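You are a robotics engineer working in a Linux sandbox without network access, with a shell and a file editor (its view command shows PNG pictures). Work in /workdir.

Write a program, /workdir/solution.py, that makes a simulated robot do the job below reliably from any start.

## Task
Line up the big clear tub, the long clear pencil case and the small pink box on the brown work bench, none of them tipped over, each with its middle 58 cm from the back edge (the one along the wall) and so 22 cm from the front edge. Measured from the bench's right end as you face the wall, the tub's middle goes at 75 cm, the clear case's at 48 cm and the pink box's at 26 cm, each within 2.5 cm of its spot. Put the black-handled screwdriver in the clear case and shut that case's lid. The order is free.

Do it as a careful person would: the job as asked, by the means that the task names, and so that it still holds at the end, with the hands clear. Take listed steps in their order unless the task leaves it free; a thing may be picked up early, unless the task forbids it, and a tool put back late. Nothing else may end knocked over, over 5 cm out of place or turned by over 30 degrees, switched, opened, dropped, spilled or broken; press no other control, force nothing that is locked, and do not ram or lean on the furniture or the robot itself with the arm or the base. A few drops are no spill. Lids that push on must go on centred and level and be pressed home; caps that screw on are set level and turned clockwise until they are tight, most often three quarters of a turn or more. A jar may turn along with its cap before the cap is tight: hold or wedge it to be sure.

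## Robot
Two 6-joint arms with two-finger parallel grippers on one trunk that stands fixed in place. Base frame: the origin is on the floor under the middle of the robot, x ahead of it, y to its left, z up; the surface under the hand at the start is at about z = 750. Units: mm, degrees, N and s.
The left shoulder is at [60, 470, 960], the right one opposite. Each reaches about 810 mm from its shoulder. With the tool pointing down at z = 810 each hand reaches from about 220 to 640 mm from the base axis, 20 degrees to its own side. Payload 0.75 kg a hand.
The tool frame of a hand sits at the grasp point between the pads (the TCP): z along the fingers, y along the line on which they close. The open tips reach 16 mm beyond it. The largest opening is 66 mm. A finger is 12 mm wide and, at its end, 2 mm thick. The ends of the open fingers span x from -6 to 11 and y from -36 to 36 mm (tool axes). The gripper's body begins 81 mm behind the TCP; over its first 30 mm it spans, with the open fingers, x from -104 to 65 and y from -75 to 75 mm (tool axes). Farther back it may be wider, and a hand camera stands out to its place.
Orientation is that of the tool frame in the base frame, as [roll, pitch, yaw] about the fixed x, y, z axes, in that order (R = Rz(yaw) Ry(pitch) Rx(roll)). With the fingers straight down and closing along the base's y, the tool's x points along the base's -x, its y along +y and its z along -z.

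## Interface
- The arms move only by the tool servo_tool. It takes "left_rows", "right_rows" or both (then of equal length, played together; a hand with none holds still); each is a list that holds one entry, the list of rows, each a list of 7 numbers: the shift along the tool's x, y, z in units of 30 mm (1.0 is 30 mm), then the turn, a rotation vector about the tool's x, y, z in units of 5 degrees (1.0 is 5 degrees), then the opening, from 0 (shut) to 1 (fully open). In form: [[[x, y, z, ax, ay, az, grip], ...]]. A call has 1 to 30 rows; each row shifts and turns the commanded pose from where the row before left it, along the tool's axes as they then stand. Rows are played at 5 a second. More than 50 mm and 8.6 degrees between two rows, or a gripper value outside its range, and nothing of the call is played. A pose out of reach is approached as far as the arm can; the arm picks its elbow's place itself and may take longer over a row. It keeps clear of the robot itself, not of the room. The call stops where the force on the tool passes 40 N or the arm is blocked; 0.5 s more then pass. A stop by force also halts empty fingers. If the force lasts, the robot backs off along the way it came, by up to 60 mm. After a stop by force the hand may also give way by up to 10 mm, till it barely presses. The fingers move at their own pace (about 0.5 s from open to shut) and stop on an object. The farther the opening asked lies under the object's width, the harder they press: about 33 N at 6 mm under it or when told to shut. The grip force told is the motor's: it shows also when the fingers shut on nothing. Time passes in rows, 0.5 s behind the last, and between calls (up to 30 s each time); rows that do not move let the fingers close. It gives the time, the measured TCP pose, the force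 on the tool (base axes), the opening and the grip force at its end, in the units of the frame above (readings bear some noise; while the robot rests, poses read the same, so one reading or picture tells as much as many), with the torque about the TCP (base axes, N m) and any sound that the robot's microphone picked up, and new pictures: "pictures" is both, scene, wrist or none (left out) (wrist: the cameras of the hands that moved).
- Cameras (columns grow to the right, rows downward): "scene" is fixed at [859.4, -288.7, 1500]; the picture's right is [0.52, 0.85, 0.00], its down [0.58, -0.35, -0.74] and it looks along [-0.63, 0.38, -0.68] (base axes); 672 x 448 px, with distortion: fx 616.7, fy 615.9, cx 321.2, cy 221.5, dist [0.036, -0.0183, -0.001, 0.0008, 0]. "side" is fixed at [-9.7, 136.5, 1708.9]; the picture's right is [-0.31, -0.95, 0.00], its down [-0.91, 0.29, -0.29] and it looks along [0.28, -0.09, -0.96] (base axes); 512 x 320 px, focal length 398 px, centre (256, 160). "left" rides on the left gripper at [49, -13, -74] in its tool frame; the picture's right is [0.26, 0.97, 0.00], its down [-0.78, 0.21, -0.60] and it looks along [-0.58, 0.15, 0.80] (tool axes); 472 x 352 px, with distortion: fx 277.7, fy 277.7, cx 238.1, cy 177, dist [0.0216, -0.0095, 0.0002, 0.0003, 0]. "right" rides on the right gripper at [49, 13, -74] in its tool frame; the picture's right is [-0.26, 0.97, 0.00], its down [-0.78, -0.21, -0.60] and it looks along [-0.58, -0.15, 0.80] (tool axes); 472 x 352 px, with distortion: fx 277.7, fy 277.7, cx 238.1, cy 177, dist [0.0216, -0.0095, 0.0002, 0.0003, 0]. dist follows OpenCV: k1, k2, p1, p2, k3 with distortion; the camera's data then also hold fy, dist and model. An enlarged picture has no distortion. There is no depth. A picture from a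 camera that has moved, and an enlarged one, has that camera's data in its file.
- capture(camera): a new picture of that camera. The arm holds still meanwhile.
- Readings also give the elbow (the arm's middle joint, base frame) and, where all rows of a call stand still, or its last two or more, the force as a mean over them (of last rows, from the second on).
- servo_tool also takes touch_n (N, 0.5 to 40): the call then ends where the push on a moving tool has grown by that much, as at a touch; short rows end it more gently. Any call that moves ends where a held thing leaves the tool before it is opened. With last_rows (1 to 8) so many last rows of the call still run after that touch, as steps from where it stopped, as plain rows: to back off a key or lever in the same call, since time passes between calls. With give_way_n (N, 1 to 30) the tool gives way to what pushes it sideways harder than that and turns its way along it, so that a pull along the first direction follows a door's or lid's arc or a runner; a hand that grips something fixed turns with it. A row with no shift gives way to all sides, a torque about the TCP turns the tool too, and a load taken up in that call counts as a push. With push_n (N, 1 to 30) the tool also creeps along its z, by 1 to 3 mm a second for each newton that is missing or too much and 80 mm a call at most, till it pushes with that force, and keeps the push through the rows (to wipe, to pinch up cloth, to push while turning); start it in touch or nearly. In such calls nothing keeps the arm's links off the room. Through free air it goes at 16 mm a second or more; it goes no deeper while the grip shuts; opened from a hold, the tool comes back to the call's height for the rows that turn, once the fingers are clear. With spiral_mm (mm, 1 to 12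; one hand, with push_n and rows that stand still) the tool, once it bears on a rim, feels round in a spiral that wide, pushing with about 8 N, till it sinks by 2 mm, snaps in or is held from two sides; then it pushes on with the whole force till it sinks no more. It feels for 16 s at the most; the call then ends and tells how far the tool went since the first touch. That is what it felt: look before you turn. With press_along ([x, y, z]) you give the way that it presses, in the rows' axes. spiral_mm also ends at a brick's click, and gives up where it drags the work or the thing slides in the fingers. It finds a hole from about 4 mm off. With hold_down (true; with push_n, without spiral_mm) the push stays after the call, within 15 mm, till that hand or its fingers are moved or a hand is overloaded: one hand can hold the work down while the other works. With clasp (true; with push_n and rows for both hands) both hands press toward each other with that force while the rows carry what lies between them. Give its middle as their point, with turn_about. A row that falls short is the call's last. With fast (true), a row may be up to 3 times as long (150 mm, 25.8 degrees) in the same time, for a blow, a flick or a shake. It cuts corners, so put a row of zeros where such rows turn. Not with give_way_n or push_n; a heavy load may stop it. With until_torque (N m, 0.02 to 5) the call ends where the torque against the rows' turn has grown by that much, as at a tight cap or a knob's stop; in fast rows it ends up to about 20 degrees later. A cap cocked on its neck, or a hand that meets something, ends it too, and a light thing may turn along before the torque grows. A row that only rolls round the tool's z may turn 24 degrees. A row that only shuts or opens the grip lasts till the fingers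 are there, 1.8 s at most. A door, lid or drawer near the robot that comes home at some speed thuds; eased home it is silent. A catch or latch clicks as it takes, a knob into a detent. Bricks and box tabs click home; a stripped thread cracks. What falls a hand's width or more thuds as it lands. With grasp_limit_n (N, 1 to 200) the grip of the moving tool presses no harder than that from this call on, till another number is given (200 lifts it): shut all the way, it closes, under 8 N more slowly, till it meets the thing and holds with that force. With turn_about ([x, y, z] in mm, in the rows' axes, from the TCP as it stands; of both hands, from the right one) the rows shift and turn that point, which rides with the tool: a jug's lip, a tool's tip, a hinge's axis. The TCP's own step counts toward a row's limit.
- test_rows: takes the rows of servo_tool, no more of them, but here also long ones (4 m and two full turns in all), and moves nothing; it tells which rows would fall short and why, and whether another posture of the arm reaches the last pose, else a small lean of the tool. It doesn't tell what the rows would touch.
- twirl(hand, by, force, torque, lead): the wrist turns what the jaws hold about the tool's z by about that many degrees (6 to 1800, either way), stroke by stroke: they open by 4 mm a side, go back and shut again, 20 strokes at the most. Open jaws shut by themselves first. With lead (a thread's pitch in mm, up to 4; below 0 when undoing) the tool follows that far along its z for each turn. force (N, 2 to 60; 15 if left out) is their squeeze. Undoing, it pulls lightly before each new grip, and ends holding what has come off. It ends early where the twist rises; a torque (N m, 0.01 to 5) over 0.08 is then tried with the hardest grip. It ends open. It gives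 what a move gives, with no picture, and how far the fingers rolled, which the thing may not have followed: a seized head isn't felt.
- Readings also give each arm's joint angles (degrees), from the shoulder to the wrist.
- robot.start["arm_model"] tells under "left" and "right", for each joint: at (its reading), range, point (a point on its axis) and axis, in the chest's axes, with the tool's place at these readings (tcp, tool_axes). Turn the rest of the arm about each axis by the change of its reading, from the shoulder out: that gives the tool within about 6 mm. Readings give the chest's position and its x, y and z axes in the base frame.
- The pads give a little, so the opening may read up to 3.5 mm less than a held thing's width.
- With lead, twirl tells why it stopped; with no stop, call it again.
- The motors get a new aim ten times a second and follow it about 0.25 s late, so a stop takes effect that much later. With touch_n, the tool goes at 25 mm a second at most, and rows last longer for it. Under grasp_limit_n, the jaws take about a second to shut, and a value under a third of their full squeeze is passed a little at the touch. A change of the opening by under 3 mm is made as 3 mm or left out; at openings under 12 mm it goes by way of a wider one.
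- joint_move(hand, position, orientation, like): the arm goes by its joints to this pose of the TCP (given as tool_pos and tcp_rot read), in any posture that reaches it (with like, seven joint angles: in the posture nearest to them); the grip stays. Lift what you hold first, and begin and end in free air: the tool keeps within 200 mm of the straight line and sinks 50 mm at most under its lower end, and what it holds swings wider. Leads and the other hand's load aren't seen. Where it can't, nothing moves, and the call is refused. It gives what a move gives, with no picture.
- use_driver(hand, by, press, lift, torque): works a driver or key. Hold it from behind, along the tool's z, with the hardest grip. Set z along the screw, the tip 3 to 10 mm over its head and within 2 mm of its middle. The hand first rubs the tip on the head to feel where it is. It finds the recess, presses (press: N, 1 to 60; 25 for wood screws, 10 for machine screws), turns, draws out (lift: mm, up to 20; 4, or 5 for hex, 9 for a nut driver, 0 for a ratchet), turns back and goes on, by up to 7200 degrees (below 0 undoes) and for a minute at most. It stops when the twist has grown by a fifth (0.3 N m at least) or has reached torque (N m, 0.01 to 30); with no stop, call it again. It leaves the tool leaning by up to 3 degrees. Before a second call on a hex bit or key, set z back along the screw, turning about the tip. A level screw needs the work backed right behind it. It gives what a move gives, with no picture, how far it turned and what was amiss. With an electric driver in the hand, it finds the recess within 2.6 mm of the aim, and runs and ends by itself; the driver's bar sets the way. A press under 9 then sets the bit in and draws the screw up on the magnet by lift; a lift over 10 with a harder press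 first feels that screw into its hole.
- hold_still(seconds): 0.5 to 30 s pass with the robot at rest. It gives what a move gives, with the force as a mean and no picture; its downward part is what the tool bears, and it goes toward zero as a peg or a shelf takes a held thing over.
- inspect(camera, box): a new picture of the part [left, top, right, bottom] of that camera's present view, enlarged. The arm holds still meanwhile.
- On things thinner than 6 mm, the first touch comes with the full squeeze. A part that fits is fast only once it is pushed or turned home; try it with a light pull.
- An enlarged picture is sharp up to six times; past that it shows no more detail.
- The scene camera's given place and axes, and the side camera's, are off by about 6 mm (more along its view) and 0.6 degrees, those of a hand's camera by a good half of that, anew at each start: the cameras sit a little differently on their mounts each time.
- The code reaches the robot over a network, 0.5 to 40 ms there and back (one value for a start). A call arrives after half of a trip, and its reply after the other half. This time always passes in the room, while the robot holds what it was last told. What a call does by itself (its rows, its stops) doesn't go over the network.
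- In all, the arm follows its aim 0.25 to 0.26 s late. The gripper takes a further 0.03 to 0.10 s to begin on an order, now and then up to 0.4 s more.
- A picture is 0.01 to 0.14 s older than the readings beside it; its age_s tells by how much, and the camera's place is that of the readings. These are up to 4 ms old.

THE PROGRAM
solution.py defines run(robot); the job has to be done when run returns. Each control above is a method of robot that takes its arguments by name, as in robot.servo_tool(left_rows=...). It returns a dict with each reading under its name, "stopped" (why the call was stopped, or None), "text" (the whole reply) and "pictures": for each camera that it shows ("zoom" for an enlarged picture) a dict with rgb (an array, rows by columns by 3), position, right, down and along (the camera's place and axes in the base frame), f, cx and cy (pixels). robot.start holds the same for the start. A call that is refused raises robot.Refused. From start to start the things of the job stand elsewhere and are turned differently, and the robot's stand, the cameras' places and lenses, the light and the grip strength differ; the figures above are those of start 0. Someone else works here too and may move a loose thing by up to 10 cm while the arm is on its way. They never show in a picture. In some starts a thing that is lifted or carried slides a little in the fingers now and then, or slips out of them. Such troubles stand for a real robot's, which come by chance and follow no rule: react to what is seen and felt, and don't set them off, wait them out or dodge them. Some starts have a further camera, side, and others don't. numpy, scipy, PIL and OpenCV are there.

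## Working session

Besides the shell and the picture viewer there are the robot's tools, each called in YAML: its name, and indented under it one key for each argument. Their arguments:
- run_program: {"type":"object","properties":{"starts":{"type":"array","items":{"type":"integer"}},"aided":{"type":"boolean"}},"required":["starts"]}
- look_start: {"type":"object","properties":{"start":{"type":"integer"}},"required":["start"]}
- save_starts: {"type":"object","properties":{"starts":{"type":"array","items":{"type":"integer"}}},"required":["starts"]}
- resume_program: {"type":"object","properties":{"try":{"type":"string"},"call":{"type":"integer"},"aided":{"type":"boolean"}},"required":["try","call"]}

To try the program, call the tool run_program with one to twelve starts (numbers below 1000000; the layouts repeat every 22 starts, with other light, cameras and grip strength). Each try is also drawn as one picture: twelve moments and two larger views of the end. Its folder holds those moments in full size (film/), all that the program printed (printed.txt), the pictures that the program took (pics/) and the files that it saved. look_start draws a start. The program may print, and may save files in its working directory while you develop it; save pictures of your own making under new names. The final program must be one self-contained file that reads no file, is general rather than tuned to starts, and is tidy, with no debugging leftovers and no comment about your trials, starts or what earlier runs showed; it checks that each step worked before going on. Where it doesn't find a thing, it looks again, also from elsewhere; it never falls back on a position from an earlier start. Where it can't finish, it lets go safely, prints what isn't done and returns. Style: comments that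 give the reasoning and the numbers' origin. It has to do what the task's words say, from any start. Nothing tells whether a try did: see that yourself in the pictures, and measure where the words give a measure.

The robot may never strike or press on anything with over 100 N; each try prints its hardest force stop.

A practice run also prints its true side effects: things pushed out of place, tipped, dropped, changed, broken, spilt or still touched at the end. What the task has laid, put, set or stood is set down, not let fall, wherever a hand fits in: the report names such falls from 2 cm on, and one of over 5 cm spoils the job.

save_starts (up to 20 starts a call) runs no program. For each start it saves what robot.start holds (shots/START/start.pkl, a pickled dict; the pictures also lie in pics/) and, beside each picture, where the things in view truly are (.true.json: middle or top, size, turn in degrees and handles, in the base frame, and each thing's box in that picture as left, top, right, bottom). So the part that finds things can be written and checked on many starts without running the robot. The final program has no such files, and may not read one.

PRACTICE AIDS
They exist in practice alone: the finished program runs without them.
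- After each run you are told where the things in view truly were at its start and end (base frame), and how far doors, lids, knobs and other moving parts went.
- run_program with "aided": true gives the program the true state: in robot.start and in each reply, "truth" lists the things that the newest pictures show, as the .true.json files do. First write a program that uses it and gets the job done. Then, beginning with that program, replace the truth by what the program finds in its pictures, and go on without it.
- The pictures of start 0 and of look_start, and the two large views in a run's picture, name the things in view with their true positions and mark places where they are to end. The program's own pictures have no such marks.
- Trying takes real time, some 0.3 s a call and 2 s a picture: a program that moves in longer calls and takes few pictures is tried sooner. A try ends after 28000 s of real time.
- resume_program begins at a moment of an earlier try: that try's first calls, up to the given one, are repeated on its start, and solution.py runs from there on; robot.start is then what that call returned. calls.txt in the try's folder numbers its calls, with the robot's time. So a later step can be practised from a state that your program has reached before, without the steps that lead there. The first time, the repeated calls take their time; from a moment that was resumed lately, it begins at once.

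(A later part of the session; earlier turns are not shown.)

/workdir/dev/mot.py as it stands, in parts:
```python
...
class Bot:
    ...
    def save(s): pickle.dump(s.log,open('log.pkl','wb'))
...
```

```bash
cd /workdir; sed -n 960,1460p solution.py
```

```text
        for x, y, height in ((60, 40, 150), (40, 10, 60)):   # the lower the look, the less the hand's tilt matters
            self.right.travel(Stance(place([x, y, height], world["bench"]), tipped_back))
            world.sight_bench(self.right.view())
        self.glance(world.shapes)
        for height in (270, 150):
            self.left.travel(self.left.within_reach(Stance(place([70, 700, height], world["bench"]), attitude(0, -18))))
            world.sight_bench(self.left.view())
        self.surveyed = True
        self.find("pink box")
        self.tie_to_end("pink box")
        self.find_unseen()

    def tie_to_end(self, name):
        """Look down from midway between a thing and the bench's end. Their distance in that picture hardly
        depends on the hand's error, which may put the end 12 mm off when it is measured alone."""
        x, y, _ = relative(self.world[name], self.world["bench"])
        arm, axes = self.right, attitude(0, -20, 15)   # has the thing between the fingers, the end left of them
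        eye = place([x, y / 2, np.clip(1.4 * y, 280, 450)], self.world["bench"])
        self.alone(arm)
        arm.travel(arm.within_reach(Stance(eye - axes @ arm.mount.position, axes)))
        self.see(arm, name)

    def look_at(self, name, point, distance, headings, tilts):
        """Look for a thing at a point, with the hand that gets there in the easiest posture."""
        def cost(choice):
            arm, tilt, stance = choice
            off_aim = np.linalg.norm(np.cross(point - stance.position, stance.axes[:, 2]))   # for want of reach
            return arm.strain(stance) + abs(tilt) / 100 + off_aim / 60

        arm, _, stance = min(((arm, tilt, arm.watching(point, attitude(heading * arm.side, tilt), distance))
                              for arm, heading, tilt in product(self.arms, headings, tilts)), key=cost)
        self.alone(arm)
        arm.travel(stance)
        return self.see(arm, name)

    def confirm(self, name):
        """Look at the place where a thing should be, from close by and from up to three sides."""
        middle = place([0, 0, 70 if name == "tub" else 15], self.world[name])
        return any(self.look_at(name, middle, distance, headings, (-10, 0, 10, 20)) for distance, headings in
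                   ((210 if name == "tub" else 170, (0, -25)), (260, (-50,)), (230, (20,))))

    def find(self, name):
        """Where it was, else all over the bench. From afar any dark streak may pass for the screwdriver,
        so a match counts only once it is confirmed."""
        world = self.world
        if name in world.found and self.confirm(name):
            return
        for (x, tilt), y in product(((100, -20), (260, 0)), (250, 450, 650, 850, 80)):
            world.forget(name)
            if self.look_at(name, place([x, y, 0], world["bench"]), 290, (0, -25), (tilt,)) and self.confirm(name):
                return
        world.forget(name)
        raise StepFailed(f"the {name} was not found")

    def sight(self, view, name):
        if name == "case" and self.lid != LID_OPEN:
            self.read_lid(view)
        return self.world.sight(view, name)

    def see(self, arm, name):
        view = arm.view()
        if not self.sight(view, name):
            return False
        self.world.sight_bench(view)   # an edge in the same picture measures the thing's place directly
        return True

    def set_lid(self, angle):
        self.lid, self.world.shapes["case"] = angle, BOXES["case"].shape(angle)

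    def read_lid(self, view):
        """Once the lid has been pushed, its angle is the one whose model fits best. From one side two
        angles may give the same outline, so the pictures vote."""
        scores = {}
        for angle in (*range(0, 101, 10), LID_OPEN):
            shape = BOXES["case"].shape(angle)
            fits = self.world.fits(view, "case", shape, self.world.starts_near(view, "case", shape))
            scores[angle] = max((fit.evidence for fit in fits), default=0)
        if max(scores.values()) > SURE:
            self.lid_votes.update(scores)
            self.set_lid(max(self.lid_votes, key=self.lid_votes.get))

    def covered(self):
        """The lid is over the case. It is pushed only after the screwdriver has been seen inside."""
        return self.lid < 100

    def stowed(self):
        """Whether both ends of the screwdriver lie inside the case's walls."""
        ends = [relative(beside(self.world["screwdriver"], x, 0), self.world["case"])[:2] for x in (-67, 67)]
        return self.covered() or np.all(np.abs(ends) < [BOXES["case"].half_x, BOXES["case"].half_y])

    # -- planning

    def obstacles(self, name):
        """Everything but this thing and what lies in it."""
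        own = [name, "screwdriver"] if name == "case" and self.stowed() else [name]
        return cKDTree(np.vstack([self.world.cloud(other) for other in self.world.shapes if other not in own]))

    def pose_of(self, target):
        return beside(self.world[target.frame], *target.offset)

    def release_stance(self, grip, target):
        """Into the case the hand leans 8 degrees away from the lid."""
        if target.frame == "bench":
            return grip.stance(self.pose_of(target))
        lean = -8 * np.sin(np.radians(target.offset[2] + grip.heading))
        return grip.stance(self.pose_of(target), lean)

    def free_places(self, name, shifts, zone=None):
        """The first few targets, at these shifts from a thing's own place, that lie on the bench, are free
        and leave elbow room to `zone`. The screwdriver's place is where both hands can take it."""
        world, obstacles = self.world, self.obstacles(name)
        if name == "screwdriver":
            x, y, _ = relative(np.array([300.0, 60, 0]), world["bench"])
            x, yaws = max(x, 90), (90, -90)
        else:
            yaw = world[name][2] - world["bench"][2]
            (x, y), yaws = SPOTS[name], [yaw - wrap(yaw, world.shapes[name].period)]
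        targets = []
        for (dx, dy), yaw in product(shifts, yaws):
            target = Target("bench", (x + dx, y + dy, yaw), np.hypot(dx, dy) / 40)
            cloud = world.cloud(name, self.pose_of(target))
            if (place(world.shapes[name].cloud, target.offset).min() > 35 and clearance(cloud, obstacles) > 8
                    and (zone is None or gap(cloud, zone) > ELBOW_ROOM[name] + 12)):
                targets.append(target)
            if len(targets) == 8:
                break
        return targets

    def plan(self, name, targets):
        """The cheapest grip and target that the arm can do and that have a clear way between them."""
        pose, obstacles, options = self.world[name], self.obstacles(name), []
        for grip in (grip for arm in self.arms for grip in grips_for(name, arm)):
            pick = grip.cost + self.failed[grip.kind()]
            pick += burden(grip.arm, grip.stance(pose), HANDS[grip.opening], obstacles)
            for target in targets if pick < np.inf else []:
                cost = pick + target.cost + burden(grip.arm, self.release_stance(grip, target), HANDS[24], obstacles)
                cost += abs(self.swing(grip, target, pose)) / 150
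                if name == "tub":   # pulled by its leading wall, it does not swing round in the fingers
                    wall, way = grip.stance(pose).position[:2] - pose[:2], self.pose_of(target)[:2] - pose[:2]
                    cost -= 0.7 * wall @ way / (np.linalg.norm(wall) * np.linalg.norm(way) + 1)
                if cost < np.inf:
                    options.append((cost, grip, target))
        refused, blocked = set(), 0
        for _, grip, target in sorted(options, key=lambda option: option[0]):
            if grip.kind() in refused:
                continue
            self.alone(grip.arm)
            pick = [grip.stance(pose).shifted(z=110), grip.stance(pose)]
            if not grip.arm.can_follow(pick):
                refused.add(grip.kind())
            elif grip.arm.can_follow([*pick, self.release_stance(grip, target)]) and self.route(name, grip, target):
                return grip, target
            elif (blocked := blocked + 1) == 20:
                break
        return None

    def swing(self, grip, target, pose):
        """The turn from `pose` to the target, the way round that the wrist allows."""
        return grip.arm.angles(self.release_stance(grip, target))[0] - grip.arm.angles(grip.stance(pose))[0]

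    def route(self, name, grip, target):
        """A low way to the target, as (lift, poses). Low, because what slips from the fingers then has
        nowhere to fall: just off the bench, or just over a 20 mm wall."""
        world, arm, start = self.world, grip.arm, self.world[name]
        end = np.r_[self.pose_of(target)[:2], start[2] + self.swing(grip, target, start)]
        obstacles = self.obstacles(name)
        hand = grip.stance(np.zeros(3)).carry(HANDS[0][::5]) - [0, 0, BENCH_Z]
        load = np.vstack([world.shapes[name].cloud[::3], hand])
        deepest = max(relative(pose, world["bench"])[0] for pose in (start, end, world.spot("case"))) + 10

        def allowed(via):
            return 70 < relative(via, world["bench"])[0] < deepest and arm.strain(grip.stance(via)) < 1

        def room(pose, lift):
            return clearance(place(load + [0, 0, lift], pose), obstacles)

        def clear(poses, lift, margin):
            needed = min(margin, room(poses[0], lift) - 2, room(poses[-1], lift) - 2)   # its ends may be tighter
            return all(room(pose, lift) > needed for a, b in zip(poses, poses[1:])
                       for pose in np.linspace(b, a, int(np.abs(b - a).max() / 8) + 2))

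        def way_to(goal, lift, margin):
            middle = (start + goal) / 2
            vias = [np.r_[middle[:2] + shift, yaw] for shift in product(range(-120, 121, 30), repeat=2)
                    for yaw in (start[2], middle[2], goal[2])]
            vias.sort(key=lambda via: np.linalg.norm(via - start) + np.linalg.norm(via - goal))
            ways = chain([[goal]], ([via, goal] for via in vias if allowed(via)))
            return next((way for way in ways if clear([start, *way], lift, margin)), None)

        if target.frame == "case":
            # Best round the case and sideways over its front wall: if the screwdriver slips there it rolls
            # off to one side, whereas across an end wall it would lie where no finger fits beside it.
            gate = np.r_[beside(world["case"], -62, target.offset[1])[:2], end[2]]
            if allowed(gate) and room(gate, 0) > 10 and clear([gate, end], 34, 7) and (way := way_to(gate, 0, 10)):
                return 34, [*way, end]
        for lift, margin in ((34, 12), (34, 7)) if name == "screwdriver" else ((10, 12), (10, 7), (28, 7)):
            if way := way_to(end, lift, margin):
                return lift, way
        return None

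    # -- handling

    def expect(self, arm, name, leeway):
        """Look again. If the thing is not within `leeway` of where it was, the plan is void."""
        before = self.world[name]
        seen = self.see(arm, name)
        change = relative(self.world[name], before)
        if not seen or np.linalg.norm(change[:2]) > leeway or abs(change[2]) > 12:
            self.world.doubtful.add(name)
            raise StepFailed(f"the {name} is not where it was")

    def approach(self, name, grip):
        """Come down to a thing in three looks: the closer the look, the less the hand's error matters."""
        arm, stance = grip.arm, grip.stance(self.world[name])
        middle = place([0, 0, grip.tips[2]], self.world[name])
        arm.travel(arm.watching((middle + stance.position) / 2, stance.axes, 190 if name == "tub" else 150))
        self.expect(arm, name, 25)
        for height in (75, 45):
            arm.move(grip.stance(self.world[name]).shifted(z=height), step=25, tries=2)
            self.expect(arm, name, 15)

    def take(self, name, grip):
        arm, stance = grip.arm, grip.stance(self.world[name])
        self.world.doubtful.add(name)
        arm.opening = grip.opening
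        arm.move(stance.shifted(z=32), step=15, tries=3)
        if name == "screwdriver":
            arm.skim(stance)
        else:
            arm.glide(stance)
        short = arm.here().position[2] - stance.position[2]
        if short > 11:   # a wall or the handle would hold the fingers 13 mm or more too high
            raise StepFailed(f"the fingers came down on something at the {name}")
        grip.tips = grip.tips + [0, 0, short]
        arm.grip(0)
        self.check_hold(name, arm)

    def check_hold(self, name, arm):
        """Empty fingers read 0; a wall is 2 mm thick (7 at the tub's rim) and the handle 17."""
        low, high = (10, 23) if name == "screwdriver" else (0.8, 12)
        if not low < arm.reading("finger_gap") < high:
            raise StepFailed(f"the {name} is not in the fingers")

    def bring(self, name, grip, target):
        """With the thing in the fingers: off the bench, over to the target and down."""
        world, arm = self.world, grip.arm
        route = self.route(name, grip, target)
        if route is None:
            raise StepFailed(f"the way for the {name} is blocked")
        lift, poses = route
        arm.glide(grip.stance(world[name]).shifted(z=lift), step=10)
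        for pose in poses[:-1]:
            self.check_hold(name, arm)
            arm.sweep(grip.stance(pose).shifted(z=lift))
        self.check_hold(name, arm)
        arm.sweep(self.release_stance(grip, target).shifted(z=lift))
        if target.frame == "case":   # it may have been moved meanwhile, and the hand's error has changed
            try:
                self.expect(arm, "case", 20)
            except StepFailed:   # back to where the screwdriver lay, which is known to be free
                for pose in [*poses[-2::-1], world[name]]:
                    arm.sweep(grip.stance(pose).shifted(z=lift))
                raise
            arm.move(self.release_stance(grip, target).shifted(z=lift - 8), step=12, tries=2)
        self.check_hold(name, arm)
        arm.glide(self.release_stance(grip, target).shifted(z=3 if target.frame == "case" else -1), step=10)

    def pick_and_place(self, name, grip, target):
        world, arm = self.world, grip.arm
        cargo = relative(world["screwdriver"], world["case"]) if name == "case" and self.stowed() else None
        self.take(name, grip)
        arm.pick_height = arm.here().position[2]
        try:
            self.bring(name, grip, target)
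        finally:
            # Wherever the hand has got to is the best place to look for the thing.
            here = arm.here()
            yaw = arm.angles(here)[0] - grip.heading
            world.moved_to(name, beside(np.r_[here.carry(TIP)[:2], yaw], *-grip.tips[:2]))
            if cargo is not None:
                world.moved_to("screwdriver", beside(world["case"], *cargo))
        arm.release()
        if target.frame == "case":
            world.doubtful.add("case")
            world.shapes[name].tint = BLACK   # the case's floor is as grey as the handle

    def carry(self, name, targets, to_spot=False):
        """Take a thing to the best of the targets. False, with nothing touched, if there is no way."""
        plan = self.plan(name, targets)
        if plan is None:
            return False
        grip, target = plan
        self.failed[grip.kind()] += 1   # taken back below; if it fails, another grip gets its turn
        self.approach(name, grip)
        if not (to_spot and self.world.miss(name) < GOOD_ENOUGH - 2):   # from close by it may be there after all
            self.pick_and_place(name, grip, target)
        self.failed[grip.kind()] -= 1
        grip.arm.rise()
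        return True

    def make_room(self, name, *also):
        """Move aside the neighbour that crowds a thing most, where it is or at the poses in `also`. If that
        has not helped twice, the neighbour is not the trouble."""
        world = self.world
        zone = np.vstack([world.cloud(name, pose) for pose in (world[name], *also)])
        fixed = {name, "screwdriver"} if name == "case" and self.stowed() else {name}
        if self.covered():
            fixed |= {"case", "screwdriver"}
        room = {other: gap(world.cloud(other), zone) / ELBOW_ROOM[other] for other in world.shapes.keys() - fixed}
        for other in sorted((other for other in room if room[other] < 1), key=room.get):
            if self.set_aside[other] < 2 and self.carry(other, self.free_places(other, ASIDE, zone)):
                self.set_aside[other] += 1
                return True
        return False

    def to_spot(self, name):
        if name == "case" and self.covered():
            done = self.drag_case()
        else:   # laying the screwdriver in and shutting the lid each draw the case some 2 mm forward
            done = self.carry(name, self.free_places(name, [(4 if name == "case" else 0, 0)]), to_spot=True)
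        return done or self.make_room(name, self.world.spot(name))

    def stow_screwdriver(self):
        """Along the middle of the case. If no hand can do that from where the screwdriver lies, it is first
        laid down square in front of the robot, where both can."""
        inside = [Target("case", (1, y, yaw), abs(y) / 30) for y in (0, -10, 10) for yaw in (90, -90)]
        aside = self.free_places("screwdriver", ASIDE)
        square = any(np.abs(relative(self.world["screwdriver"], self.pose_of(t))).max() < 20 for t in aside)
        return (self.carry("screwdriver", inside) or not square and self.carry("screwdriver", aside)
                or self.make_room("screwdriver") or self.make_room("case"))

    # -- the lid

    def lid_stance(self, arm, tilt, x, z):
        """The shut fingertips at (x, z) from the hinge, near the arm's own end of the case."""
        box, pose = BOXES["case"], self.world["case"]
        tips = place([box.half_x + x, 70 * arm.side, box.height + z], pose)
        return Stance.of_tips(tips, pose[2] - 15 * arm.side, tilt)

    def at_lid_edge(self, arm, tilt, angle, overlap, standoff=0):
        """The shut fingers against the free edge of the lid at that angle, their tips `overlap` below it.
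        The wedge's face overhangs by the tilt and 12 degrees of its own."""
        x, _, z = turn([0, angle, 0]) @ [-2 * BOXES["case"].half_x, 0, 7]
        return self.lid_stance(arm, tilt, x + 5 + overlap * np.tan(np.radians(tilt + 12)) + standoff, z - overlap)

    def plan_lid(self):
        """The holder is tilted toward the robot, so that the lid can come well over before it meets its fingers."""
        box, obstacles, options = BOXES["case"], self.obstacles("case"), []
        for (holder, pusher), tilt, opening in product((self.arms, self.arms[::-1]), (18, 26), (36, 24)):
            grip = Grip(holder, np.array([-11, holder.side * (box.half_y - 1), tip_height(6, 24)]), 0, 24, 0, opening)
            cost = burden(holder, grip.stance(self.world["case"]), HANDS[opening], obstacles)
            cost += burden(pusher, self.at_lid_edge(pusher, tilt, LID_OPEN, 17, 10), HANDS[0], obstacles)
            options.append((cost + tilt / 100 + 0.5 * (pusher is self.left) + 0.6 * (opening < 36), grip, pusher, tilt))
        return min(options, key=lambda option: option[0])

    def shut_lid(self):
        """One hand holds the case by an end wall; the other pushes the lid over from behind and presses it home."""
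        if not self.stowed():
            return False
        cost, grip, pusher, tilt = self.plan_lid()
        if cost == np.inf:
            return self.make_room("case")
        world, holder = self.world, grip.arm
        upright = self.lid > 60   # lower down it needs no holder, and leaves no room for one
        self.alone(holder if upright else pusher)
        if upright:
            self.approach("case", grip)
            self.take("case", grip)
        pusher.travel(pusher.watching(place([0, 50 * pusher.side, 15], world["case"]),
                                      self.lid_stance(pusher, tilt, 0, 0).axes, 140))
        self.expect(pusher, "case", 25)
        world.doubtful.add("case")
        pusher.opening = 0
        self.lid_pressed = False
        self.lid_votes.clear()
        if upright:
            # The fingers follow the edge's arc: pushed level, the rising edge would jam under their overhang.
            behind = self.at_lid_edge(pusher, tilt, LID_OPEN, 17, 10)
            pusher.move(behind.shifted(z=55), tries=2)
            pusher.glide(behind, step=20)
            self.set_lid(60)   # a guess that makes the next look read it, should the push be broken off
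            for angle, overlap in ((100, 14), (85, 13), (70, 13), (55, 13)):
                pusher.glide(self.at_lid_edge(pusher, tilt, angle, overlap), step=14)
            holder.release()
            holder.glide(holder.here().shifted(*turn([0, 0, world["case"][2]]) @ [-2, 0, 26]), step=10)
            holder.glide(holder.here().shifted(*turn([0, 0, world["case"][2]]) @ [-15, 30 * holder.side, 20]), step=20)
            holder.rest()
        else:
            behind = self.at_lid_edge(pusher, tilt, 65, 13, 4)
            pusher.move(behind.shifted(z=45), tries=2)
            pusher.glide(behind, step=14)
            pusher.glide(self.at_lid_edge(pusher, tilt, 50, 13), step=9)
        # From here on the push is mostly downward, which also holds the case on the bench.
        pusher.glide(self.lid_stance(pusher, tilt, -30, 28), step=9)
        pusher.glide(self.lid_stance(pusher, tilt, -37, 3), step=9, press=10)
        self.set_lid(0)
        self.lid_pressed = True
        pusher.lift_off()
        return True

    def drag_case(self):
        """A shut case has no wall to pinch; it is drawn along under the fingertips, which grip its lid
        better than it grips the bench."""
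        world, obstacles = self.world, self.obstacles("case")
        ends = world["case"], np.r_[world.spot("case")[:2], world["case"][2]]
        grips = [Grip(arm, np.array([-2, 0, 20.0]), -25 * arm.side, tilt, 0, 0)
                 for arm, tilt in product(self.arms, (10, 20, 30))]
        costs = [grip.tilt / 100 + sum(burden(grip.arm, grip.stance(end), HANDS[0], obstacles) for end in ends)
                 for grip in grips]
        if min(costs) == np.inf:
            return False
        grip = grips[np.argmin(costs)]
        arm = grip.arm
        self.alone(arm)
        self.approach("case", grip)
        world.doubtful.add("case")
        arm.grip(0)
        arm.glide(grip.stance(world["case"]), step=9, press=10)
        way = (ends[1] - world["case"])[:2]
        goal = arm.here().position[:2] + way
        for _ in range(14):   # level steps only: a step down would add to the pressure each time
            rest = goal - arm.here().position[:2]
            if np.linalg.norm(rest) < 3:
                break
            arm.move(arm.here().shifted(*rest * min(1, 15 / np.linalg.norm(rest))), step=8)
        world.moved_to("case", ends[1])
        arm.move(arm.here().shifted(*way * -9 / np.linalg.norm(way)))   # only slackens the joints
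        arm.lift_off()
        return True

    # -- the whole

    def missing(self):
        """The steps still to do, in the order that suits best: the case is moved while it is open, and
        its ends are held for the lid before its neighbours close in."""
        world, steps = self.world, []
        if world.miss("case") > (GOOD_ENOUGH_SHUT if self.covered() else GOOD_ENOUGH):
            steps.append(("the case is not on its spot", lambda: self.to_spot("case")))
        if not self.stowed():
            # It goes first if the case, on its spot, would crowd it.
            room = gap(world.cloud("screwdriver"), world.cloud("case", world.spot("case")))
            steps.insert(0 if room < ELBOW_ROOM["case"] + 15 else 1,
                         ("the screwdriver is not in the case", self.stow_screwdriver))
        if self.lid > 0 or not self.lid_pressed:
            steps.insert(0 if self.covered() else 2, ("the case is not shut", self.shut_lid))
        for name in ("pink box", "tub"):
            if world.miss(name) > GOOD_ENOUGH:
                steps.append((f"the {name} is not on its spot", lambda name=name: self.to_spot(name)))
        return steps

    def let_go(self, and_rest=False):
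        """Set down whatever is still held, and leave upward."""
        for arm in self.arms:
            try:
                if arm.opening == 0 and arm.reading("finger_gap") > 0.8:
                    if arm.pick_height:
                        arm.glide(arm.here().shifted(z=arm.pick_height - arm.here().position[2]), step=10)
                    arm.release()
                arm.rise()
                if and_rest:
                    arm.rest()
            except (StepFailed, self.robot.Refused) as trouble:
                print("Trouble:", trouble)

    def next_step(self):
        """Look at what is in doubt, then do the first missing step. False at the end."""
        if not self.surveyed:
            self.survey()
        moved = [name for name in self.unseen() if name in SPOTS]
        self.find_unseen()
        if moved and self.missing():
            self.check_places(moved)
        if not self.missing():
            self.check_places(SPOTS)
        for what, step in self.missing():
            if self.no_way[what] < 2:
                if step():
                    self.no_way.clear()
                else:   # perhaps something is not where it is thought to be
                    self.no_way[what] += 1
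                    self.world.doubtful |= set(self.world.shapes)
                return True
        return False


def run(robot):
    job = Job(robot)
    troubles = 0
    for _ in range(MOST_STEPS):
        try:
            if not job.next_step():
                break
        except (StepFailed, robot.Refused) as trouble:
            print("Trouble:", trouble)
            job.let_go()
            troubles += 1
            if troubles == MOST_TROUBLES:
                break
    job.let_go(and_rest=True)
    undone = [what for what, _ in job.missing()] + [f"the {name}'s place is in doubt" for name in job.unseen()]
    print("Not done: " + "; ".join(undone) if undone else "Done.")
```

```bash
cd /workdir; d=runs/033_start304123; sed -n 170,275p $d/calls.txt | cut -c1-150; ls $d/pics | grep png | tr '\n' ' '
```

```text
170 222.6 s servo_tool
171 223.3 s servo_tool
172 223.3 s capture
173 225.7 s servo_tool
174 225.8 s capture
175 228.3 s servo_tool
176 229.3 s servo_tool
177 230.0 s servo_tool
178 230.9 s servo_tool
179 231.8 s servo_tool
180 232.8 s servo_tool
181 233.7 s servo_tool
182 234.6 s servo_tool
183 235.5 s servo_tool
184 236.4 s servo_tool
185 237.4 s servo_tool
186 238.1 s servo_tool
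187 239.2 s servo_tool
188 241.8 s servo_tool
189 244.5 s servo_tool
190 244.5 s capture
191 252.2 s servo_tool
192 252.2 s capture
193 253.0 s capture
194 253.7 s test_rows
195 253.7 s test_rows
196 256.3 s servo_tool
197 257.0 s servo_tool
198 257.0 s capture
199 260.6 s servo_tool
200 261.4 s servo_tool
201 261.4 s capture
202 263.7 s servo_tool
203 264.4 s servo_tool
204 264.4 s capture
205 266.9 s servo_tool
206 267.8 s servo_tool
207 268.7 s servo_tool
208 269.4 s servo_tool
209 270.4 s servo_tool
210 271.3 s servo_tool
211 272.2 s servo_tool
212 273.1 s servo_tool
213 274.1 s servo_tool
214 274.8 s servo_tool
215 275.7 s servo_tool
216 276.6 s servo_tool
217 277.6 s servo_tool
218 279.3 s servo_tool
219 280.2 s servo_tool
220 281.3 s servo_tool
221 282.2 s servo_tool
222 283.1 s servo_tool
223 283.8 s servo_tool
224 284.9 s servo_tool
225 286.2 s servo_tool
226 286.2 s capture
227 291.9 s servo_tool
228 292.0 s capture
229 296.7 s servo_tool
230 296.7 s capture
231 297.5 s capture
232 300.9 s servo_tool
233 301.6 s servo_tool
234 301.6 s capture
235 305.0 s servo_tool
236 305.7 s servo_tool
237 305.7 s capture
238 308.5 s servo_tool
239 309.2 s servo_tool
240 309.2 s capture
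241 312.2 s servo_tool
242 313.1 s servo_tool
243 314.1 s servo_tool
244 315.0 s servo_tool
245 315.9 s servo_tool
246 316.8 s servo_tool
247 317.9 s servo_tool
248 318.8 s servo_tool
249 319.5 s servo_tool
250 320.6 s servo_tool
251 323.1 s servo_tool
252 325.7 s servo_tool
253 325.7 s capture
254 332.4 s servo_tool
255 332.5 s capture
256 333.0 s capture
257 336.4 s servo_tool
258 337.1 s servo_tool
259 337.1 s capture
260 340.1 s servo_tool
261 341.0 s servo_tool
262 341.0 s capture
263 343.8 s servo_tool
264 344.6 s servo_tool
265 344.6 s capture
266 347.7 s servo_tool
267 348.4 s servo_tool
268 349.4 s servo_tool
269 350.3 s servo_tool
270 351.2 s servo_tool
271 352.1 s servo_tool
272 354.4 s servo_tool
273 355.2 s servo_tool
274 355.2 s capture
275 361.7 s servo_tool
000_left.png 000_right.png 000_scene.png 000_side.png 003_left.png 006_left.png 009_right.png 011_right.png 015_right.png 018_right.png 022_right.png 025_scene.png 026_side.png 029_left.png 033_left.png 036_right.png 039_right.png 041_right.png 045_left.png 047_left.png 053_left.png 057_left.png 060_left.png 065_left.png 072_right.png 076_right.png 078_right.png 106_right.png 109_scene.png 110_side.png 115_left.png 118_left.png 121_left.png 163_left.png 182_right.png 185_right.png 188_scene.png 189_side.png 194_left.png 197_left.png 200_left.png 217_right.png 220_scene.png 221_side.png 226_right.png 229_right.png 232_right.png 256_right.png 258_right.png 261_scene.png 262_side.png 265_left.png 268_left.png 271_left.png 285_right.png 288_scene.png 289_side.png 292_left.png 295_left.png 298_left.png 308_right.png 345_right.png 347_scene.png 348_side.png 353_right.png 355_right.png 358_right.png 383_right.png 386_scene.png 387_side.png 391_left.png 394_left.png 396_left.png 419_left.png 421_scene.png 422_side.png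 
```

```bash
cd /workdir; d=runs/033_start304123/pics; python - <<'E'
from PIL import Image
d='/workdir/runs/033_start304123/pics/'
n=['185_right','194_left','200_left','217_right','232_right','258_right','271_left','285_right','298_left']
im=Image.new('RGB',(472*3,352*3))
from PIL import ImageDraw
for i,k in enumerate(n):
    p=Image.open(d+k+'.png').convert('RGB'); ImageDraw.Draw(p).text((4,4),k,fill=(255,255,0)); im.paste(p,((i%3)*472,(i//3)*352))
im.save('/tmp/m1.png')
E
```

```text
(no output)
```

View /tmp/m1.png

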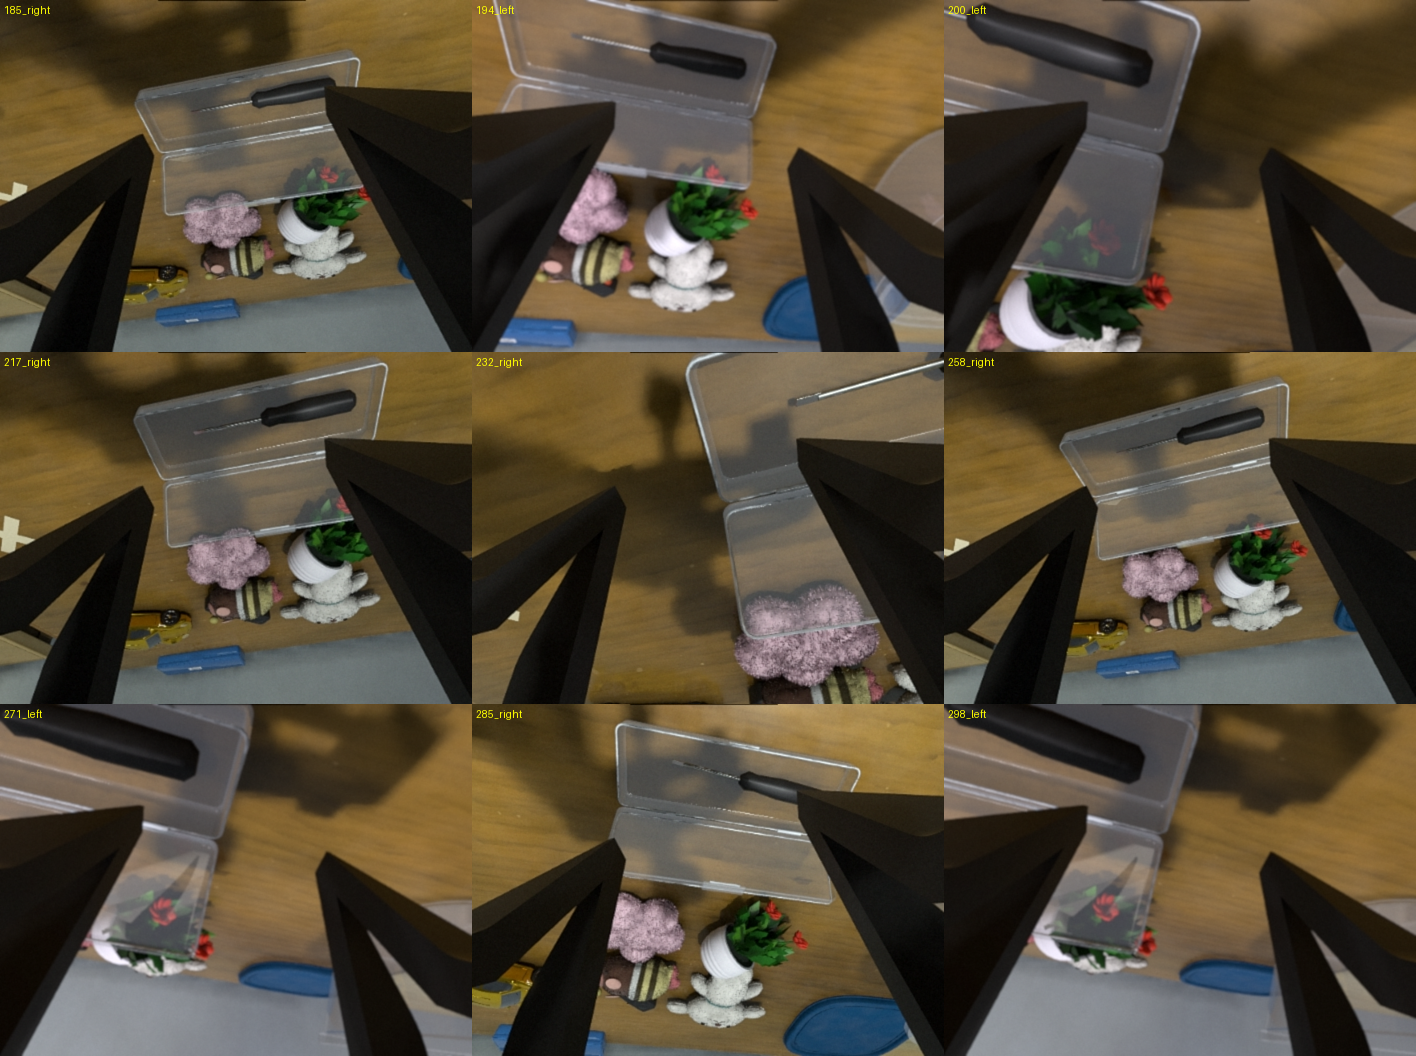

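View /workdir/runs/033_start7249/film.png

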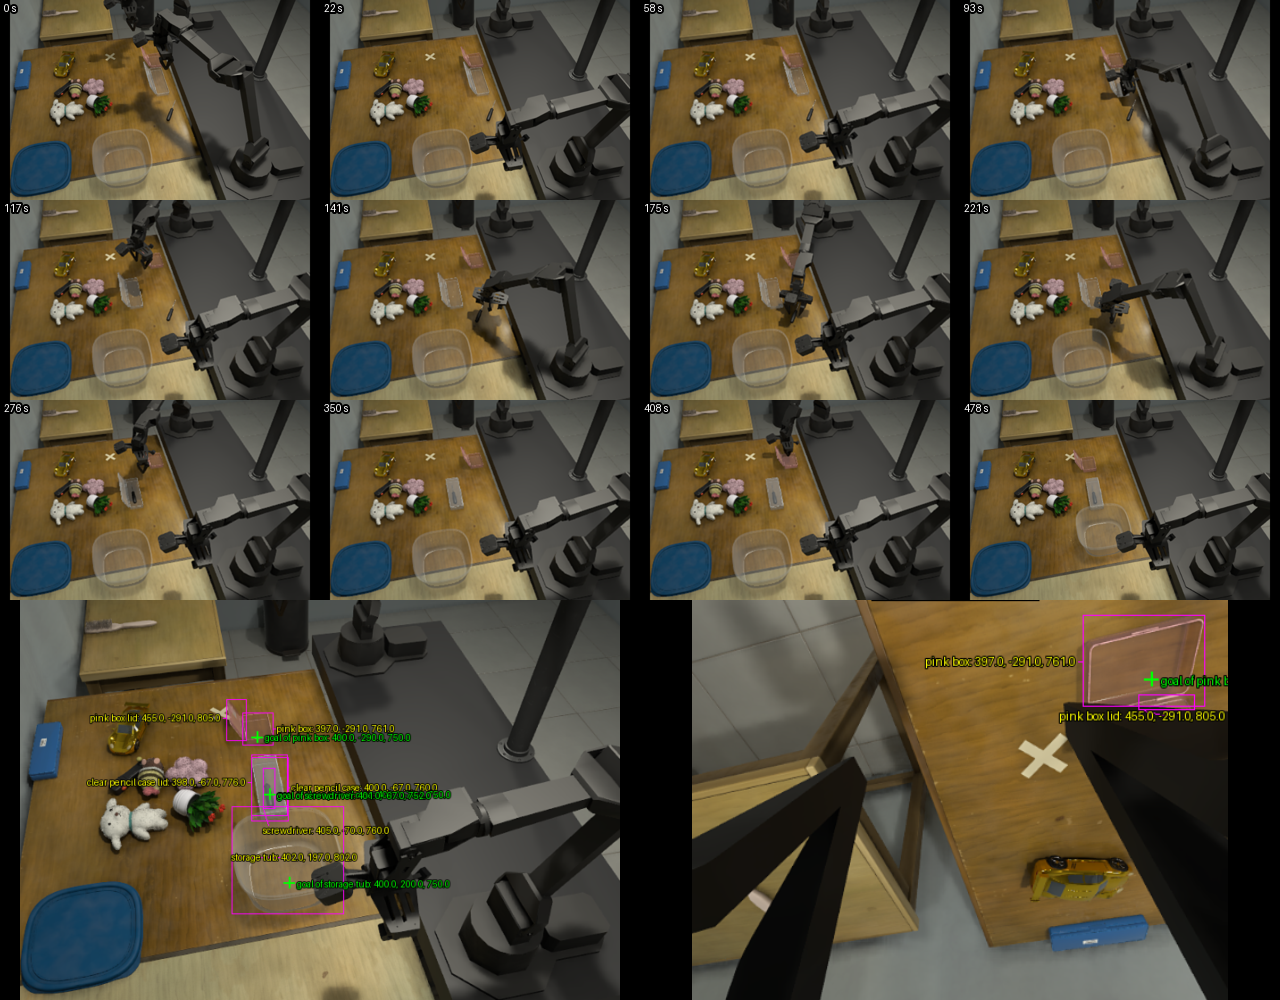

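View /workdir/runs/033_start994513/film.png

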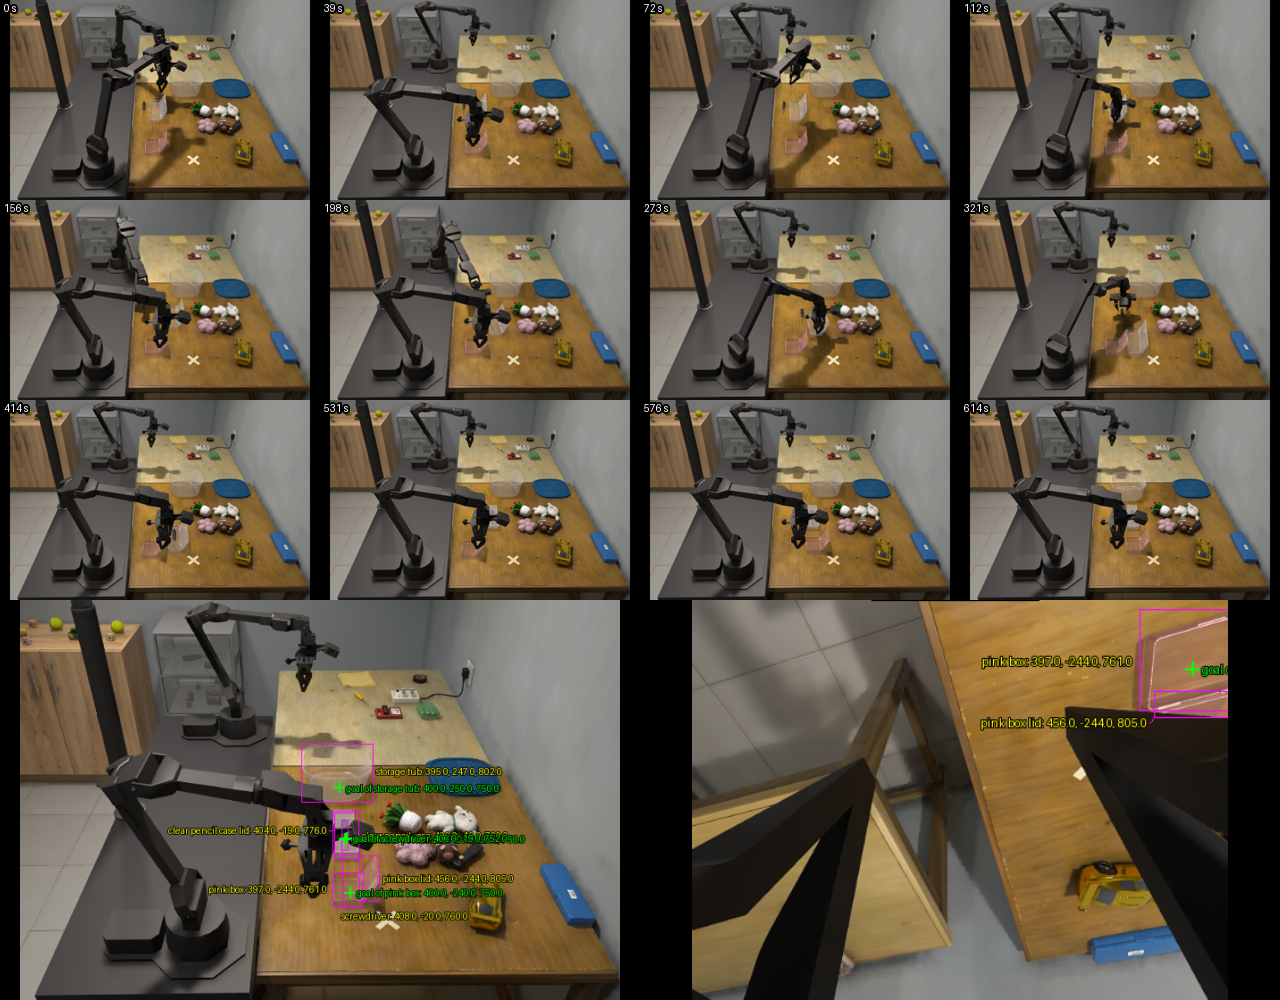

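```bash
cd /workdir; ls runs/033_start7249 runs/033_start7249/film; ls runs/033_start7249/pics | grep png | tr '\n' ' '; echo; ls runs/033_start994513/pics | grep png | tr '\n' ' '; echo; grep -v "servo_tool$\|capture$\|test_rows$" runs/033_start7249/calls.txt runs/033_start994513/calls.txt | head; ls dev; cat dev/build.sh; cat dev/ed.py
```

```text
runs/033_start7249:
calls.txt
film
film.png
pics
printed.txt
solution.py

runs/033_start7249/film:
00_0s.png
01_22s.png
02_58s.png
03_93s.png
04_117s.png
05_141s.png
06_175s.png
07_221s.png
08_276s.png
09_350s.png
10_408s.png
11_478s.png
000_left.png 000_right.png 000_scene.png 000_side.png 003_left.png 006_left.png 009_right.png 011_right.png 015_right.png 018_right.png 022_right.png 025_scene.png 026_side.png 030_left.png 033_left.png 038_right.png 041_right.png 043_right.png 047_left.png 049_left.png 055_left.png 059_left.png 062_left.png 097_right.png 100_scene.png 101_side.png 108_left.png 111_left.png 115_left.png 120_left.png 127_right.png 129_right.png 133_right.png 172_left.png 178_left.png 181_left.png 184_left.png 219_left.png 236_right.png 239_right.png 241_scene.png 242_side.png 245_left.png 248_left.png 251_left.png 260_right.png 298_right.png 301_scene.png 302_side.png 307_right.png 310_right.png 313_right.png 329_right.png 331_scene.png 332_side.png 337_right.png 340_right.png 342_right.png 368_right.png 370_scene.png 371_side.png 375_left.png 378_left.png 380_left.png 407_left.png 409_scene.png 410_side.png 
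000_left.png 000_right.png 000_scene.png 000_side.png 003_left.png 006_left.png 009_right.png 012_right.png 015_right.png 019_right.png 023_right.png 027_scene.png 028_side.png 032_left.png 035_left.png 040_right.png 043_right.png 045_right.png 048_right.png 052_left.png 055_left.png 057_left.png 064_right.png 068_right.png 071_right.png 103_right.png 106_scene.png 107_side.png 112_left.png 116_left.png 119_left.png 149_left.png 155_left.png 158_left.png 161_left.png 193_left.png 213_right.png 217_left.png 219_scene.png 220_side.png 225_right.png 228_right.png 231_right.png 259_right.png 262_scene.png 263_side.png 268_right.png 271_right.png 274_right.png 312_right.png 327_right.png 329_right.png 332_scene.png 333_side.png 338_right.png 341_right.png 344_right.png 359_right.png 361_right.png 363_scene.png 364_side.png 369_right.png 372_right.png 375_right.png 402_right.png 404_right.png 407_scene.png 408_side.png 411_left.png 414_left.png 417_left.png 426_right.png 465_right.png 467_scene.png 468_side.png 473_right.png 476_right.png 479_right.png 504_right.png 506_scene.png 507_side.png 511_left.png 514_left.png 517_left.png 537_left.png 539_scene.png 540_side.png 
__pycache__
a.jpg
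a.png
a1.jpg
a11.jpg
b.jpg
bench.py
build.sh
bv.py
bv2.py
cal.pkl
cal.py
cal2.py
cand.pkl
cand.py
cand_032.py
chaos.py
col.py
common.py
counter
data.py
drift.py
ed.py
exp.py
fallback_023.py
hist.py
hook.py
incase.py
lidtest.py
lint.py
m_left0.jpg
m_left1.jpg
m_right0.jpg
m_right1.jpg
m_scene0.jpg
m_scene1.jpg
m_side0.jpg
m_side1.jpg
mot.py
mounts.pkl
p1_shapes.py
p2_see.py
p3_arm.py
p4_job.py
replay.py
score.py
sd1.py
sd2.py
sdtint.py
show.py
sol.py
sum.sh
sym.py
t1.py
t10.py
t2.py
t3.py
t4.py
t5.py
t6.py
t7.py
t8.py
t9.py
tint.py
tr.sh
v1.py
v2.py
v3.py
v4.py
vis.py
vis0.py
vl.py
wrapper.py
zs.py
cd /workdir/dev; cat p1_shapes.py p2_see.py p3_arm.py p4_job.py > sol.py
def edit(p,*pairs):
    s=open(p).read()
    for a,b in pairs:
        assert s.count(a)==1,(a,s.count(a)); s=s.replace(a,b)
    open(p,'w').write(s)
def between(p,a,b,new):
    s=open(p).read(); i=s.index(a); j=s.index(b,i); open(p,'w').write(s[:i]+new+s[j:])
```

```bash
cd /workdir; python - <<'E'
from PIL import Image, ImageDraw
d='/workdir/runs/033_start994513/pics/'
n=['107_side','149_left','193_left','213_right','220_side','231_right','263_side','274_right','312_right','333_side','364_side','408_side']
im=Image.new('RGB',(472*3,320*4))
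for i,k in enumerate(n):
    p=Image.open(d+k+'.png').convert('RGB'); p.thumbnail((472,320)); ImageDraw.Draw(p).text((4,4),k,fill=(255,255,0)); im.paste(p,((i%3)*472,(i//3)*320))
im.save('/tmp/m1.png')
E
```

```text
(no output)
```

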